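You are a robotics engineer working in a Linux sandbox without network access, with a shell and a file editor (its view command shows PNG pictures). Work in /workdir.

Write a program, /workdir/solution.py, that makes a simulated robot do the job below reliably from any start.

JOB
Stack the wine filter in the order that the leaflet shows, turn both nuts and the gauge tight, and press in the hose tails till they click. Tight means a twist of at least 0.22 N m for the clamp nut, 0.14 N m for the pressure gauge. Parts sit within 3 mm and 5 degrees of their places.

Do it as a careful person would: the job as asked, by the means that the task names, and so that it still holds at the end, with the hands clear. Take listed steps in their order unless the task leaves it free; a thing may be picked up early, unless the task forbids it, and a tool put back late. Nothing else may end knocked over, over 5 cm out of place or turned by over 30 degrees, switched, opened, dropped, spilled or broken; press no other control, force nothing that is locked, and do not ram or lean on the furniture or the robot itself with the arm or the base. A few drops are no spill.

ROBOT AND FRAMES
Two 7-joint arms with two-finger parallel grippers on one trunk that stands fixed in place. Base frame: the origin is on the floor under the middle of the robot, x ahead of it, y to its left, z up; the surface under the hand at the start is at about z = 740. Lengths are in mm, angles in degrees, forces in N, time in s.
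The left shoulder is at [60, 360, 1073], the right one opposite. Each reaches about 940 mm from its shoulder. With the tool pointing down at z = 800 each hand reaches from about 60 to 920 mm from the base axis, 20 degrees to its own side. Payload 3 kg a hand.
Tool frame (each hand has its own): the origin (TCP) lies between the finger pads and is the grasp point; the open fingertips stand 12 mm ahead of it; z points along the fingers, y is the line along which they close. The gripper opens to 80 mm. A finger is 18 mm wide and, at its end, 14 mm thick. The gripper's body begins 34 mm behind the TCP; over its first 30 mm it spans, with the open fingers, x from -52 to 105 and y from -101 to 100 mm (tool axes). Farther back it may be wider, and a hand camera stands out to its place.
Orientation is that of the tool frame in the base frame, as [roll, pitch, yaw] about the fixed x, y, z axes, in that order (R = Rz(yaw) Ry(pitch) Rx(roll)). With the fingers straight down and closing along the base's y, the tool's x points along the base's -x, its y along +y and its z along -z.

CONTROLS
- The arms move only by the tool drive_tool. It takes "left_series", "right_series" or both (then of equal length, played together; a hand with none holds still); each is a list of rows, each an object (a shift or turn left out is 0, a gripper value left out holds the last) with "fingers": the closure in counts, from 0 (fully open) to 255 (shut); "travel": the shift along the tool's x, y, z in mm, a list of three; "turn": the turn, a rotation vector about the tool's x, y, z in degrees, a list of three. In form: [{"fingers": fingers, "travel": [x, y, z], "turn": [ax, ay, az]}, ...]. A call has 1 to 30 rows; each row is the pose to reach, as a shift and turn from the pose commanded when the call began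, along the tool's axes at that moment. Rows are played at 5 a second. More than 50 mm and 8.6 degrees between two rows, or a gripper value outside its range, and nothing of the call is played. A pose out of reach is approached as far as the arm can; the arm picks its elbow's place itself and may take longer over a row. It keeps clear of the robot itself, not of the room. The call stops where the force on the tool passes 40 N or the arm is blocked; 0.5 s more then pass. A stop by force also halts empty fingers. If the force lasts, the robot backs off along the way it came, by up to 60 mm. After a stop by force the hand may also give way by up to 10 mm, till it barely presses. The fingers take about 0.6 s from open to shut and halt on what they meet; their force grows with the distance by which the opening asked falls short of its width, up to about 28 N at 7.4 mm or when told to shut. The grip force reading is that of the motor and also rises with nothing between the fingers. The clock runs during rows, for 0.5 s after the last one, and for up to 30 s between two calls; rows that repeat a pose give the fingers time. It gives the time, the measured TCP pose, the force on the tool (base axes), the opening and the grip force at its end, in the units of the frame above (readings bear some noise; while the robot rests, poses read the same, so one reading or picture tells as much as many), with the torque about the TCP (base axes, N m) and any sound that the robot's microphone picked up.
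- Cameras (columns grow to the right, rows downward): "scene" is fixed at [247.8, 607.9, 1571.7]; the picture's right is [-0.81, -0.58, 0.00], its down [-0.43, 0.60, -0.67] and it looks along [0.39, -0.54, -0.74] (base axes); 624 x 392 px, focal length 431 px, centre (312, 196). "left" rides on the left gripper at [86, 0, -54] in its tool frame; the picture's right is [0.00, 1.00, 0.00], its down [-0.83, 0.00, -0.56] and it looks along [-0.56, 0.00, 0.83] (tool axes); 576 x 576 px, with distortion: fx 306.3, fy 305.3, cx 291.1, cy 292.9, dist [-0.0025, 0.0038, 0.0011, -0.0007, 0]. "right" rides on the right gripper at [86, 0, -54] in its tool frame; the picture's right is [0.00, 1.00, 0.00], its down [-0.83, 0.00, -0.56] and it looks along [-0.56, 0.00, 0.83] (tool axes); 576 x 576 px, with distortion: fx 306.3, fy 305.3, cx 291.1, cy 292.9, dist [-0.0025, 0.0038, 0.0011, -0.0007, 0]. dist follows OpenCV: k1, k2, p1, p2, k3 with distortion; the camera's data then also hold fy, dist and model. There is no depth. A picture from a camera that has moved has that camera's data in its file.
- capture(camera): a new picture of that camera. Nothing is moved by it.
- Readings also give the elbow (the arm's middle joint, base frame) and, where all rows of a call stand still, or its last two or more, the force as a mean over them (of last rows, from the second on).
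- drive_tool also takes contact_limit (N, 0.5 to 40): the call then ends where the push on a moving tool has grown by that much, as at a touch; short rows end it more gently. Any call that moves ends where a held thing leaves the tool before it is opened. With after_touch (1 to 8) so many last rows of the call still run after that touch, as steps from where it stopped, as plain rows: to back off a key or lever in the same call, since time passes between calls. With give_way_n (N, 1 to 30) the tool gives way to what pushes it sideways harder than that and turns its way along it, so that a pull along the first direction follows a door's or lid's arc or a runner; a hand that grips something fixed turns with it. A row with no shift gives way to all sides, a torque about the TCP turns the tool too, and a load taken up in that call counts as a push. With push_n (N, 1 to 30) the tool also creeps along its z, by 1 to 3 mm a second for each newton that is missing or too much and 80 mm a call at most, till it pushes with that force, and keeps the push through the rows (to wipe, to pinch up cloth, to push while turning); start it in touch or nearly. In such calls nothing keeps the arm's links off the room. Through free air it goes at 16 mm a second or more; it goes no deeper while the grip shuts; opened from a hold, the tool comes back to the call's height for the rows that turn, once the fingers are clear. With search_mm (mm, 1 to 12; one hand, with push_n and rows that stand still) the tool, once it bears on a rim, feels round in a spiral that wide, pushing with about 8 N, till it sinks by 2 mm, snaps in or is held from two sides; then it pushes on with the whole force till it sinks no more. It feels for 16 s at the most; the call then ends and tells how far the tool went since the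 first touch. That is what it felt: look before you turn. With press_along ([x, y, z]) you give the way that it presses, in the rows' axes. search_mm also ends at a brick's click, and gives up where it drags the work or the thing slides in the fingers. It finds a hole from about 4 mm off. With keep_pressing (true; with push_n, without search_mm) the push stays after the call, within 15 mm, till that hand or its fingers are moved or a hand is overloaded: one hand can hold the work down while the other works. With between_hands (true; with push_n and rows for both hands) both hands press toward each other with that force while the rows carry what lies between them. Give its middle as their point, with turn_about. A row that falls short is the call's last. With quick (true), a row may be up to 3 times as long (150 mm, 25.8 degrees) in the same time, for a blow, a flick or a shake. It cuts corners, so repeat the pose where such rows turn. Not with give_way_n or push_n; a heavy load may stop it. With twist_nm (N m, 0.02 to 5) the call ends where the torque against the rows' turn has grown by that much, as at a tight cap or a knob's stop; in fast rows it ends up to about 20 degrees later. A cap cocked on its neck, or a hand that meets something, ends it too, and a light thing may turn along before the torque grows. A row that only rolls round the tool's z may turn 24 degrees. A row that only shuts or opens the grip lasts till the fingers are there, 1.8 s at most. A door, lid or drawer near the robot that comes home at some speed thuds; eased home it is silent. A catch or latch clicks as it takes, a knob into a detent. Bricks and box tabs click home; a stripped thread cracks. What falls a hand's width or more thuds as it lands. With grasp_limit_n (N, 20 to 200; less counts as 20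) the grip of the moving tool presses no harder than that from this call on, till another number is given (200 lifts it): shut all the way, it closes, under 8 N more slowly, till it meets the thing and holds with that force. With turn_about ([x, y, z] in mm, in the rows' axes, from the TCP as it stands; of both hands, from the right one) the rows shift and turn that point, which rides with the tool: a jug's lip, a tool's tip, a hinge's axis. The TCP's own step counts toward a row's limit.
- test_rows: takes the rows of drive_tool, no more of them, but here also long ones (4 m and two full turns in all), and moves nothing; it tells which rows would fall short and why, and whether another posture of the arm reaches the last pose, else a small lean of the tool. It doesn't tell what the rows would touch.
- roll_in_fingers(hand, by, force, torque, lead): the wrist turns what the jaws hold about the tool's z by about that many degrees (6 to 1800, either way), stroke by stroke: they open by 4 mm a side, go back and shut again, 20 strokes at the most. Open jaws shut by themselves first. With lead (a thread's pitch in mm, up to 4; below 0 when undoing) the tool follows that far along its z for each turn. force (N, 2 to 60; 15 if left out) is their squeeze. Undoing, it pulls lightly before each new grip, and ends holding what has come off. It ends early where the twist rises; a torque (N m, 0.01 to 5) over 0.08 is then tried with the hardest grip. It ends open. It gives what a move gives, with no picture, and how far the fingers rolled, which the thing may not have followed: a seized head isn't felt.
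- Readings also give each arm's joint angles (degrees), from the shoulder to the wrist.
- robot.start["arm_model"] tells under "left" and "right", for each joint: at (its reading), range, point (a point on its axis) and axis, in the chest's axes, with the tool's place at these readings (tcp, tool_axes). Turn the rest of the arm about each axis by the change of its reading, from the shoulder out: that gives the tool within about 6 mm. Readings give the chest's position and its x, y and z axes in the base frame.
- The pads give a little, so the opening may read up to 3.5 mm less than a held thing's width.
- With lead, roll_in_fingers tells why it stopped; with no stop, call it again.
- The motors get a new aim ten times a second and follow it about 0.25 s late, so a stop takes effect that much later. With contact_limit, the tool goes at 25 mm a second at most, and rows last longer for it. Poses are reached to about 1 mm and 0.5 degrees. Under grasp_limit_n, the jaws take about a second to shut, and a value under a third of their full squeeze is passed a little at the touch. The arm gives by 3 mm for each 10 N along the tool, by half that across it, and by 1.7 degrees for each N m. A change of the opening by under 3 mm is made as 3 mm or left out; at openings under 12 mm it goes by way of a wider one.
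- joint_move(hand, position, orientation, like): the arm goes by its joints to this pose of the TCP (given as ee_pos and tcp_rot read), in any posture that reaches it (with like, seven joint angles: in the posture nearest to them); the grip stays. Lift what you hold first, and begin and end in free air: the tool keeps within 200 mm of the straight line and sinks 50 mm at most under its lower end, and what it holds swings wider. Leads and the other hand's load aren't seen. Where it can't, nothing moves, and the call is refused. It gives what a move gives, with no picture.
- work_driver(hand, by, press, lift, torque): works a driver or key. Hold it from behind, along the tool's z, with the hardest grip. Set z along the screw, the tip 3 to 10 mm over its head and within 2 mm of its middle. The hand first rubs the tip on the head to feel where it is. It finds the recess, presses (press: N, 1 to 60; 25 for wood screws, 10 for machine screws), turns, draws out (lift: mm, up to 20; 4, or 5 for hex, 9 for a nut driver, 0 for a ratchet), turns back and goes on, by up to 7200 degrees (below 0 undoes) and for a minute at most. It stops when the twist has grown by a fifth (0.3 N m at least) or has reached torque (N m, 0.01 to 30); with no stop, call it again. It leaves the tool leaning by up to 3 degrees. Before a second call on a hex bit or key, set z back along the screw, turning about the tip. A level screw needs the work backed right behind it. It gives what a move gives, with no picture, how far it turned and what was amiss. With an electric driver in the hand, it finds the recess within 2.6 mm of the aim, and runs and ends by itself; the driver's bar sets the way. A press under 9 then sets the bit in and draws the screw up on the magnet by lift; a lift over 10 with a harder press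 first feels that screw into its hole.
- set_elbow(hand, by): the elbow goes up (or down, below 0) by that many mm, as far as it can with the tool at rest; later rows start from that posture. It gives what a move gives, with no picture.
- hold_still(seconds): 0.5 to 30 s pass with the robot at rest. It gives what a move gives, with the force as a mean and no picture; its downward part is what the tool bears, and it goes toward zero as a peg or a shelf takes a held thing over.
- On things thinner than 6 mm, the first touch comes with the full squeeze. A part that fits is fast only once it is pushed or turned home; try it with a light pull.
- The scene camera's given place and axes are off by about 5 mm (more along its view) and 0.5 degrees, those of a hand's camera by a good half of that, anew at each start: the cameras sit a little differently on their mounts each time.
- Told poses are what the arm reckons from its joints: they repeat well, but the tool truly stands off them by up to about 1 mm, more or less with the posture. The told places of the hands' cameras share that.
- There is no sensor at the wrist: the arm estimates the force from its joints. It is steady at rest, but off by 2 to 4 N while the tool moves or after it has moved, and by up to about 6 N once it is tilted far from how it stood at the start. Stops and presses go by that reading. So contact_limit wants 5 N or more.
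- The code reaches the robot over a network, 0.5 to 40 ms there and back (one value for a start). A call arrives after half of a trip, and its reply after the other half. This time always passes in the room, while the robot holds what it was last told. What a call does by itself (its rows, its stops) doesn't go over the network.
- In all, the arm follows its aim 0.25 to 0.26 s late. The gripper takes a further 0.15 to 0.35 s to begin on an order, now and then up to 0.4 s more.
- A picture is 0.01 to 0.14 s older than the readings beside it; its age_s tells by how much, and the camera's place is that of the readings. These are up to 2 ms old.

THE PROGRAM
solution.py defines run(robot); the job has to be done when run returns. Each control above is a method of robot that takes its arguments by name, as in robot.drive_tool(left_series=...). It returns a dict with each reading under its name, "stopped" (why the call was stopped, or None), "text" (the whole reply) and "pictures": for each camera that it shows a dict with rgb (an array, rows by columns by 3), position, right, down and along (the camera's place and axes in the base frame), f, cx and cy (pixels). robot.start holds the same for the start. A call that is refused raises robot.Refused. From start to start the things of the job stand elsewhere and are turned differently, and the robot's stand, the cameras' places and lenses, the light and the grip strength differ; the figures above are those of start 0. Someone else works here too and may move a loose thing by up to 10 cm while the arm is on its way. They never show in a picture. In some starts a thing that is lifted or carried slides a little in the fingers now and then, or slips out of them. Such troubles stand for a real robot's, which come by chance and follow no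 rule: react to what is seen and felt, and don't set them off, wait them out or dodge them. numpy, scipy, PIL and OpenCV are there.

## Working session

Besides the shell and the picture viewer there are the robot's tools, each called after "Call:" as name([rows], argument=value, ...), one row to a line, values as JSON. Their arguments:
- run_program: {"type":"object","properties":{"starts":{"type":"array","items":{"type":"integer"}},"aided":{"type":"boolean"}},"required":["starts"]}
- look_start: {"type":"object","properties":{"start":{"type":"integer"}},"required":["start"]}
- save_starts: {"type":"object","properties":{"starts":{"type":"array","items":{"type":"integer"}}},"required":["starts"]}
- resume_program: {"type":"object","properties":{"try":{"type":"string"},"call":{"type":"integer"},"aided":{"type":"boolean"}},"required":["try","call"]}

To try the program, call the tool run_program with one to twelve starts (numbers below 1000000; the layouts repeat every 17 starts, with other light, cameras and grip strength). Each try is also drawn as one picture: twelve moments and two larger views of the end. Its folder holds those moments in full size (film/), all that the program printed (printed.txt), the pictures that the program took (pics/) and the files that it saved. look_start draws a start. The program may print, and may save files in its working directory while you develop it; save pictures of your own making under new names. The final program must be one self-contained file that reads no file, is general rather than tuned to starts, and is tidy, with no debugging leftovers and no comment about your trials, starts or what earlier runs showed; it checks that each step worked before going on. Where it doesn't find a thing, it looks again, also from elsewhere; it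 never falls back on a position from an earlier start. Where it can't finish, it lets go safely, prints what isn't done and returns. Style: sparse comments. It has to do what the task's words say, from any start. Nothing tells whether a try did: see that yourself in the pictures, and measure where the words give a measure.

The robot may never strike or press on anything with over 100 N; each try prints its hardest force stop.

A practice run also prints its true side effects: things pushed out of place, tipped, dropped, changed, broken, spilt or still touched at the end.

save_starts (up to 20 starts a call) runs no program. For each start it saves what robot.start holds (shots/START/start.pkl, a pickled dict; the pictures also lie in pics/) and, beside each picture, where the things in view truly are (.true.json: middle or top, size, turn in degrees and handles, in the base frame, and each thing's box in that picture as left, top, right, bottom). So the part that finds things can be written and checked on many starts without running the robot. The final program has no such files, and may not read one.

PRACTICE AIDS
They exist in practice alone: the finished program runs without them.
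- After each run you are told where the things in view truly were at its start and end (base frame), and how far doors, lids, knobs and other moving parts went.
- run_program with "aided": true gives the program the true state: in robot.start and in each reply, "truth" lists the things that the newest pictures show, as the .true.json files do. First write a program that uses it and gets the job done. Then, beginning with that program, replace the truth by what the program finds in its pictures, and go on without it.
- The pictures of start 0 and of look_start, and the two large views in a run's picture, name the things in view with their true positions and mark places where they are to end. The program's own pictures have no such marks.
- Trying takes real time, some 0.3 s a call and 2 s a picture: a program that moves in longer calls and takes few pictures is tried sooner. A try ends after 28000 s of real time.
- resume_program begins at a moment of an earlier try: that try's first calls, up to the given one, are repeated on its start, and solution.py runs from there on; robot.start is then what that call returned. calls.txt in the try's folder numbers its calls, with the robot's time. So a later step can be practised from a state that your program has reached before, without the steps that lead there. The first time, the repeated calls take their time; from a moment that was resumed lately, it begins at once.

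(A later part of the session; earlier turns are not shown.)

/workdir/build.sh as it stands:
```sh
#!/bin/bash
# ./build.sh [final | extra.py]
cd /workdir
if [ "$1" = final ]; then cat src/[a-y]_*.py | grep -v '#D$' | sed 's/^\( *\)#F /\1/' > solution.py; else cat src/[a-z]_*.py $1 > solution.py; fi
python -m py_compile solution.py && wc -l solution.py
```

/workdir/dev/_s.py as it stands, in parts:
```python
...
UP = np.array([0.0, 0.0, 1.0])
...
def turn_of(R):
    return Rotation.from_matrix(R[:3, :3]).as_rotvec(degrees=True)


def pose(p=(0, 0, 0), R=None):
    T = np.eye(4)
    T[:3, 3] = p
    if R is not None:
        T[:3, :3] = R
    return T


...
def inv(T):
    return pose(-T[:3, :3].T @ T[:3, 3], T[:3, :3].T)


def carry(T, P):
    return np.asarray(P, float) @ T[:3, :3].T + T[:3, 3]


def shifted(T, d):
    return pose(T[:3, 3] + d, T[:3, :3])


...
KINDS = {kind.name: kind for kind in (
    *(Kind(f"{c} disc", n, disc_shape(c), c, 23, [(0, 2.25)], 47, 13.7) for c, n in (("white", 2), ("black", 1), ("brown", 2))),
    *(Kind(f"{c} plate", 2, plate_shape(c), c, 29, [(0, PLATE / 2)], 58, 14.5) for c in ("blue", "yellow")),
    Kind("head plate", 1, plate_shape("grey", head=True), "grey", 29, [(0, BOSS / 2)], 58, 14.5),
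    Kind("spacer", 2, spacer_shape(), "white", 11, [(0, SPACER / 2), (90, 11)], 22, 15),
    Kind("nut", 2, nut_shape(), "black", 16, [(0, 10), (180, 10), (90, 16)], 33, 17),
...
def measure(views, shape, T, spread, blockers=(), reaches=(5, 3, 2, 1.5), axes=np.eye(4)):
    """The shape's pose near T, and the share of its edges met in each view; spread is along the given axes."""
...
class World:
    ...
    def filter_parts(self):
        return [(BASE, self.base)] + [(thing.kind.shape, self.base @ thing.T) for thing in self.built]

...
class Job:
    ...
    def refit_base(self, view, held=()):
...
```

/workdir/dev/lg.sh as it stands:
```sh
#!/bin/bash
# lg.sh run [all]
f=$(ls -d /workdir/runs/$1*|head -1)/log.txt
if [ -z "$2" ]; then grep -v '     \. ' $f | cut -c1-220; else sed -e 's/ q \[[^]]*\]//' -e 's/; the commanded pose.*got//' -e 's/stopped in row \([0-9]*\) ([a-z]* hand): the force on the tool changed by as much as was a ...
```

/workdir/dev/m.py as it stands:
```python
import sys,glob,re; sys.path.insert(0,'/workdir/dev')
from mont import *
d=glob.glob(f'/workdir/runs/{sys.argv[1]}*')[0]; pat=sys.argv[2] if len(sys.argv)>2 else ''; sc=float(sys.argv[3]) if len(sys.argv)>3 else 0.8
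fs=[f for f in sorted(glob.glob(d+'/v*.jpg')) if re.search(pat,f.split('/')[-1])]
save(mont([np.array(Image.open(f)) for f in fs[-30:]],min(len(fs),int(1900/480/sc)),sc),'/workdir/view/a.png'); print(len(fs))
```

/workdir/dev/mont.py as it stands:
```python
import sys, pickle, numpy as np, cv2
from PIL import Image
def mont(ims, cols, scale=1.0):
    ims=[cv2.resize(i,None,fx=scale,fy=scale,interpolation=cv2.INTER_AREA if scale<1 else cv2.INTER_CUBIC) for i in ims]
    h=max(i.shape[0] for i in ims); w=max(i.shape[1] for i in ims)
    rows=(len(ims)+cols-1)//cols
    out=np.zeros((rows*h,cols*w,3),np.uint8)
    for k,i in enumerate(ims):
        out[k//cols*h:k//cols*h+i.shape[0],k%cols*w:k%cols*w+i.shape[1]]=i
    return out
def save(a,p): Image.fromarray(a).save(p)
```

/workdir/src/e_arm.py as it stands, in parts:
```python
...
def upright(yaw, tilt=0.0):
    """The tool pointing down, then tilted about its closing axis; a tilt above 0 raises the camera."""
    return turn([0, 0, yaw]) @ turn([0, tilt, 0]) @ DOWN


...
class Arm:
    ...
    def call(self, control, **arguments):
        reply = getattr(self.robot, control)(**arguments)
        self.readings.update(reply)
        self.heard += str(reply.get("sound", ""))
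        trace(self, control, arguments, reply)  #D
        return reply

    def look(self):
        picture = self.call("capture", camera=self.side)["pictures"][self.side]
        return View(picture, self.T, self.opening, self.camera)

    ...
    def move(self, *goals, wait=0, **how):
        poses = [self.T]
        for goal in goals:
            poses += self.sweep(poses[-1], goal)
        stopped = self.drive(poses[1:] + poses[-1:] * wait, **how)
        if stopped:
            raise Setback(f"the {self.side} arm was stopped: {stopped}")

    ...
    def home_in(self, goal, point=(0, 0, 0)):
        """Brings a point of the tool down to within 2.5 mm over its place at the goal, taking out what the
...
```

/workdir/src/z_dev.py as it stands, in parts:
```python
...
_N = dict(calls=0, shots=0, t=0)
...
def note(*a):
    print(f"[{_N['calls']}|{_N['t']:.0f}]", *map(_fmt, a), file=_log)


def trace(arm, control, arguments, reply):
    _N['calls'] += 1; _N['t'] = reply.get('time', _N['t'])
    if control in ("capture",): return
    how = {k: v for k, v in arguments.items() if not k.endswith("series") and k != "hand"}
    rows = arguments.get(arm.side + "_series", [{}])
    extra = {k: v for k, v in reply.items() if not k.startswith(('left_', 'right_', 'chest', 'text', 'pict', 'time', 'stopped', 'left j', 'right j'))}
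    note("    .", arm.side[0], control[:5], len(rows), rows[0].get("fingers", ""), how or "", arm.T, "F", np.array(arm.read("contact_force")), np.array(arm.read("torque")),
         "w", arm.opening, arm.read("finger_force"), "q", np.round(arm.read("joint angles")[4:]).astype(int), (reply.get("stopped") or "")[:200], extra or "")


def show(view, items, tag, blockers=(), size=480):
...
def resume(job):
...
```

View /workdir/view/a.png

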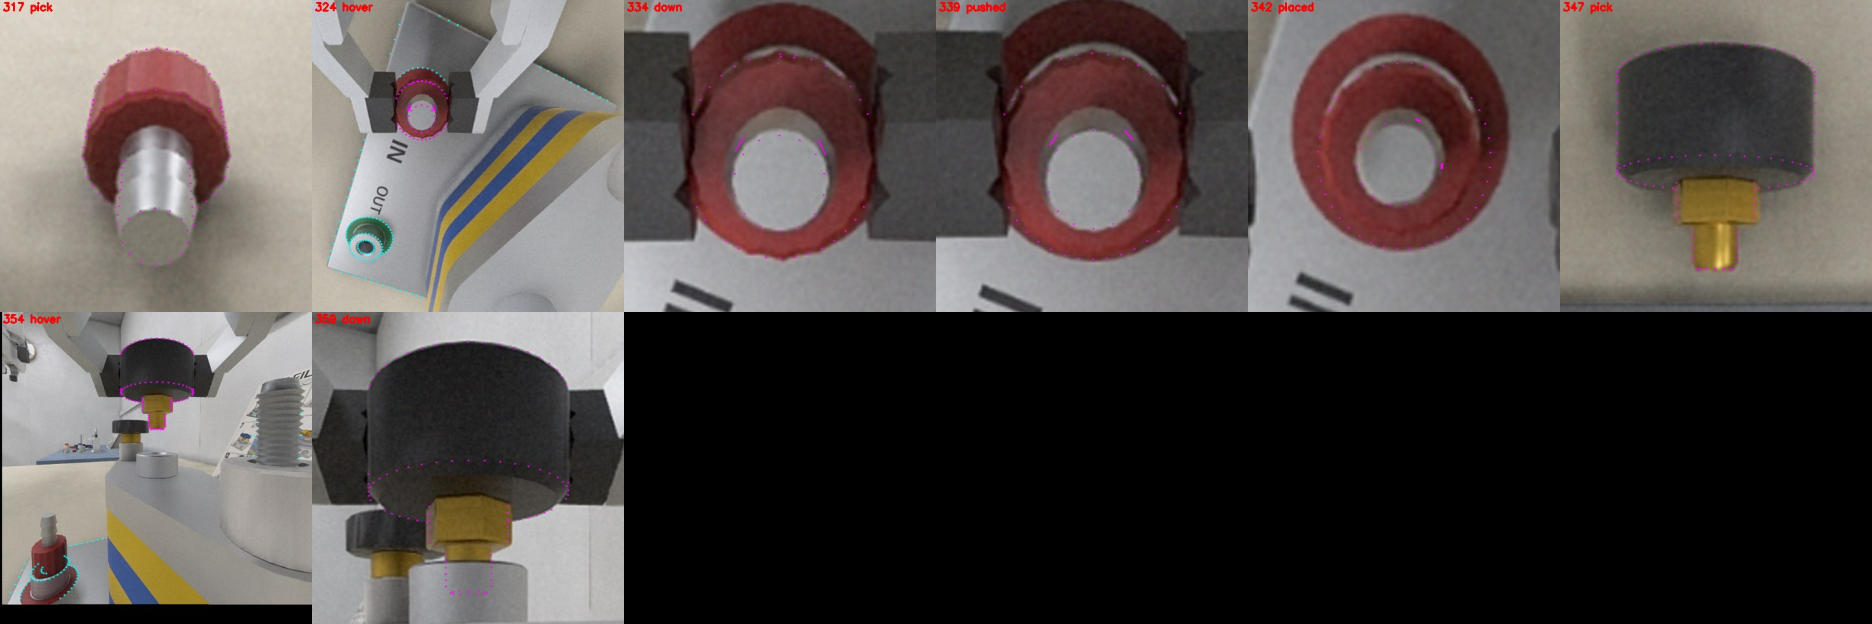

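```bash
cd /workdir && cp runs/018_start0/state_357.pkl resume.pkl && cat > dev/x1.py <<'E'


def run(robot):
    J = Job(robot); resume(J); arm = J.right; kind = KINDS['gauge']; _N['calls'] = 362; world = J.world
    def nut():
        r = arm.call("capture", camera="right")
        note("   GAUGE", [(t['centre'], t['yaw'], t['tilt'], t['foot_top_z']) for t in r['truth'] if 'gauge' in t['name']])
    seat = J.seat(kind)[0]
    tool = pose(carry(world.base @ seat, (0, 0, 32)), upright(30))
    arm.move(shifted(arm.T, 60 * UP), shifted(tool, 70 * UP), shifted(tool, 45 * UP), opening=58, wait=3)
    view = arm.look(); J.refit_base(view, [(kind.shape, world.base @ seat)])
    T, met = measure([view], kind.shape, shifted(world.base @ seat, 5 * UP), (1, 1, 3, 3, 3, 2), world.filter_parts()[1:], (7, 5, 3, 2, 1.5))
    note("  placed", (inv(world.base) @ T)[:3, 3] - seat[:3, 3], turn_of(inv(world.base) @ T @ inv(seat)), np.array(met)); show(view, [(kind.shape, T)], "placed")
    tool = pose(carry(world.base @ seat, (0, 0, 32)), upright(30))
    arm.home_in(shifted(tool, 4 * UP)); nut()
    for tq, by in ((0.1, 360), (0.1, 360), (0.1, 1800), (0.1, 200), (0.13, 200), (0.16, 200), (0.19, 200), (0.22, 200), (0.25, 200), (0.3, 200), (0.35, 200), (0.45, 200), (0.6, 200)):
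        r = arm.call("roll_in_fingers", hand="right", by=by, lead=1.0, torque=tq, force=15); r.pop("truth", 0); nut()
        arm.move(shifted(tool, 1.5 * UP), wait=2)
    view = arm.look(); show(view, [(kind.shape, world.base @ seat)], "end")
E
sed -i "s/'time', 'stopped', /'time', 'truth', 'stopped', /; s/'left j', 'right j'/'left j', 'right j'/" src/z_dev.py; ./build.sh dev/x1.py
```

```text
1350 solution.py
```

Call:
resume_program(try="018_start0", call=362, aided=true)

```text
start 0: the program ran to its end; ended at 961 s after 51 calls; force stops 0; side effects: none; picture: runs/019_start0/film.png
truly, at the start (base frame, mm): white filter disc middle [601.0, -385.0, 759.0], turned -90.0 degrees; blue filter plate middle [548.0, 311.0, 747.0], turned 15.0 degrees; white filter disc middle [664.0, -350.0, 759.0], turned -90.0 degrees; yellow filter plate middle [762.0, 24.0, 747.0], turned -90.0 degrees; black filter disc middle [601.0, -455.0, 759.0], turned -90.0 degrees; blue filter plate middle [542.0, 131.0, 747.0], turned 38.0 degrees; brown filter disc middle [601.0, -315.0, 759.0], turned -90.0 degrees; yellow filter plate middle [731.0, 376.0, 747.0], turned -104.0 degrees; brown filter disc middle [664.0, -420.0, 759.0], turned -90.0 degrees; head plate middle [796.0, -181.0, 753.0], turned -95.0 degrees; spacer middle [742.0, -420.0, 753.0], turned -162.0 degrees; spacer middle [854.0, -355.0, 748.0], turned 146.0 degrees; clamp nut middle [616.0, -611.0, 750.0], turned 69.0 degrees; clamp nut middle [508.0, -421.0, 750.0], turned -66.0 degrees; pressure gauge middle [746.0, -517.0, 760.0], turned 180.0 degrees; red hose tail middle [520.0, -287.0, 751.0], turned 16.0 degrees
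truly, at the end (base frame, mm): blue filter plate middle [664.0, -50.0, 809.0], turned -90.0 degrees; yellow filter plate middle [663.0, -49.0, 824.0], turned -90.0 degrees; blue filter plate middle [664.0, -50.0, 779.0], turned 90.0 degrees; yellow filter plate middle [664.0, -50.0, 794.0], turned -90.0 degrees; head plate middle [663.0, -50.0, 845.0], turned -90.0 degrees; spacer middle [664.0, 15.0, 854.0], turned -175.0 degrees; spacer middle [663.0, -115.0, 854.0], turned -138.0 degrees; clamp nut middle [664.0, 15.0, 872.0], turned 35.0 degrees; clamp nut middle [508.0, -421.0, 750.0], turned -66.0 degrees; pressure gauge middle [663.0, -49.0, 869.0], turned 55.0 degrees; red hose tail middle [599.0, 3.0, 784.0], turned 113.0 degrees; filter base middle [641.0, -50.0, 809.0], turned -90.0 degrees; leaflet middle [973.0, -17.0, 873.0], turned -98.0 degrees
```

```bash
cd /workdir && dev/lg.sh 019 all | grep -v "r drive" | sed -e 's/F \[.*\] w/w/' -e "s/, 'force': 15//"; python dev/m.py 019 '' 0.8
```

```text
[364|694]   base [662.71 -48.34 739.89]r[ 0.   -0.01  0.13] moved [-0.43 -0.28 -0.04] [0.84]
[364|694]   placed [-0.26  0.5   4.84] [-0.6   1.82 -0.  ] [0.72]
[373|702]    GAUGE [([663.0, -49.0, 873.0], 55.0, 0, [853.0, 892.0])]
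[374|732]     . r roll_ 1  {'by': 360, 'lead': 1.0, 'torque': 0.1} [663.  -47.7 883.4]y29.4l[-0.11  0.4 ] w 60.50 0.10  {'fingers rolled': 360.0, 'strokes': 4}
[375|732]    GAUGE [([663.0, -49.0, 871.0], 55.0, 0, [852.0, 891.0])]
[377|763]     . r roll_ 1  {'by': 360, 'lead': 1.0, 'torque': 0.1} [662.2 -48.2 879.2]y29.6l[0.37 0.56] w 60.50 0.10  {'fingers rolled': 360.0, 'strokes': 4}
[378|763]    GAUGE [([663.0, -49.0, 870.0], 55.0, 0, [850.0, 889.0])]
[380|802]     . r roll_ 1  {'by': 1800, 'lead': 1.0, 'torque': 0.1} [662.6 -48.5 879.5]y103.6l[ 0.44 -0.1 ] w 60.10 0.00 the twist at the wrist rose to the torque asked for {'fingers rolled': 338.0, 'strokes': 5}
[381|802]    GAUGE [([663.0, -49.0, 869.0], 69.0, 0, [849.0, 888.0])]
[383|818]     . r roll_ 1  {'by': 200, 'lead': 1.0, 'torque': 0.1} [662.4 -47.9 881.2]y29.2l[0. 0.] w 60.50 0.00 the twist at the wrist rose to the torque asked for {'fingers rolled': 0.0, 'strokes': 2}
[384|818]    GAUGE [([663.0, -49.0, 869.0], 66.0, 0, [849.0, 888.0])]
[386|832]     . r roll_ 1  {'by': 200, 'lead': 1.0, 'torque': 0.13} [662.5 -47.9 881.2]y28.7l[ 0. -0.] w 60.10 0.10 the twist at the wrist rose to the torque asked for {'fingers rolled': 0.0, 'strokes': 2}
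[387|832]    GAUGE [([663.0, -49.0, 869.0], 64.0, 0, [849.0, 888.0])]
[389|846]     . r roll_ 1  {'by': 200, 'lead': 1.0, 'torque': 0.16} [662.5 -47.9 881.1]y28.9l[0. 0.] w 60.10 0.10 the twist at the wrist rose to the torque asked for {'fingers rolled': 1.0, 'strokes': 2}
[390|846]    GAUGE [([663.0, -49.0, 869.0], 62.0, 0, [849.0, 888.0])]
[392|860]     . r roll_ 1  {'by': 200, 'lead': 1.0, 'torque': 0.19} [662.4 -47.9 881.1]y28.8l[0. 0.] w 60.10 0.00 the twist at the wrist rose to the torque asked for {'fingers rolled': 2.0, 'strokes': 2}
[393|860]    GAUGE [([663.0, -49.0, 869.0], 59.0, 0, [849.0, 888.0])]
[395|874]     . r roll_ 1  {'by': 200, 'lead': 1.0, 'torque': 0.22} [662.5 -47.8 881.1]y26.7l[ 0.04 -0.09] w 60.10 0.00 the twist at the wrist rose to the torque asked for {'fingers rolled': 2.0, 'strokes': 2}
[396|874]    GAUGE [([663.0, -49.0, 869.0], 57.0, 0, [849.0, 888.0])]
[398|888]     . r roll_ 1  {'by': 200, 'lead': 1.0, 'torque': 0.25} [662.5 -47.9 881.1]y22.7l[-0.02 -0.22] w 60.10 0.00 the twist at the wrist rose to the torque asked for {'fingers rolled': 2.0, 'strokes': 2}
[399|888]    GAUGE [([663.0, -49.0, 869.0], 56.0, 0, [849.0, 888.0])]
[401|902]     . r roll_ 1  {'by': 200, 'lead': 1.0, 'torque': 0.3} [662.5 -47.9 881.2]y20.3l[ 0.1  -0.28] w 60.10 0.00 the twist at the wrist rose to the torque asked for {'fingers rolled': 2.0, 'strokes': 2}
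[402|902]    GAUGE [([663.0, -49.0, 869.0], 55.0, 0, [849.0, 888.0])]
[404|916]     . r roll_ 1  {'by': 200, 'lead': 1.0, 'torque': 0.35} [662.9 -47.7 881.1]y20.2l[-0.03  0.09] w 60.10 0.10 the twist at the wrist rose to the torque asked for {'fingers rolled': 2.0, 'strokes': 2}
[405|916]    GAUGE [([663.0, -49.0, 869.0], 56.0, 0, [849.0, 888.0])]
[407|930]     . r roll_ 1  {'by': 200, 'lead': 1.0, 'torque': 0.45} [661.5 -48.4 881.2]y19.5l[-0.09 -0.03] w 60.50 0.00 the twist at the wrist rose to the torque asked for {'fingers rolled': 1.0, 'strokes': 2}
[408|930]    GAUGE [([663.0, -49.0, 869.0], 57.0, 0, [849.0, 888.0])]
[410|960]     . r roll_ 1  {'by': 200, 'lead': 1.0, 'torque': 0.6} [663.1 -47.7 884.1]y42.6l[-0.21  0.08] w 59.70 0.00 the twist at the wrist rose to the torque asked for {'fingers rolled': 160.0, 'strokes': 4}
[411|960]    GAUGE [([663.0, -49.0, 869.0], 55.0, 0, [849.0, 888.0])]
2
```

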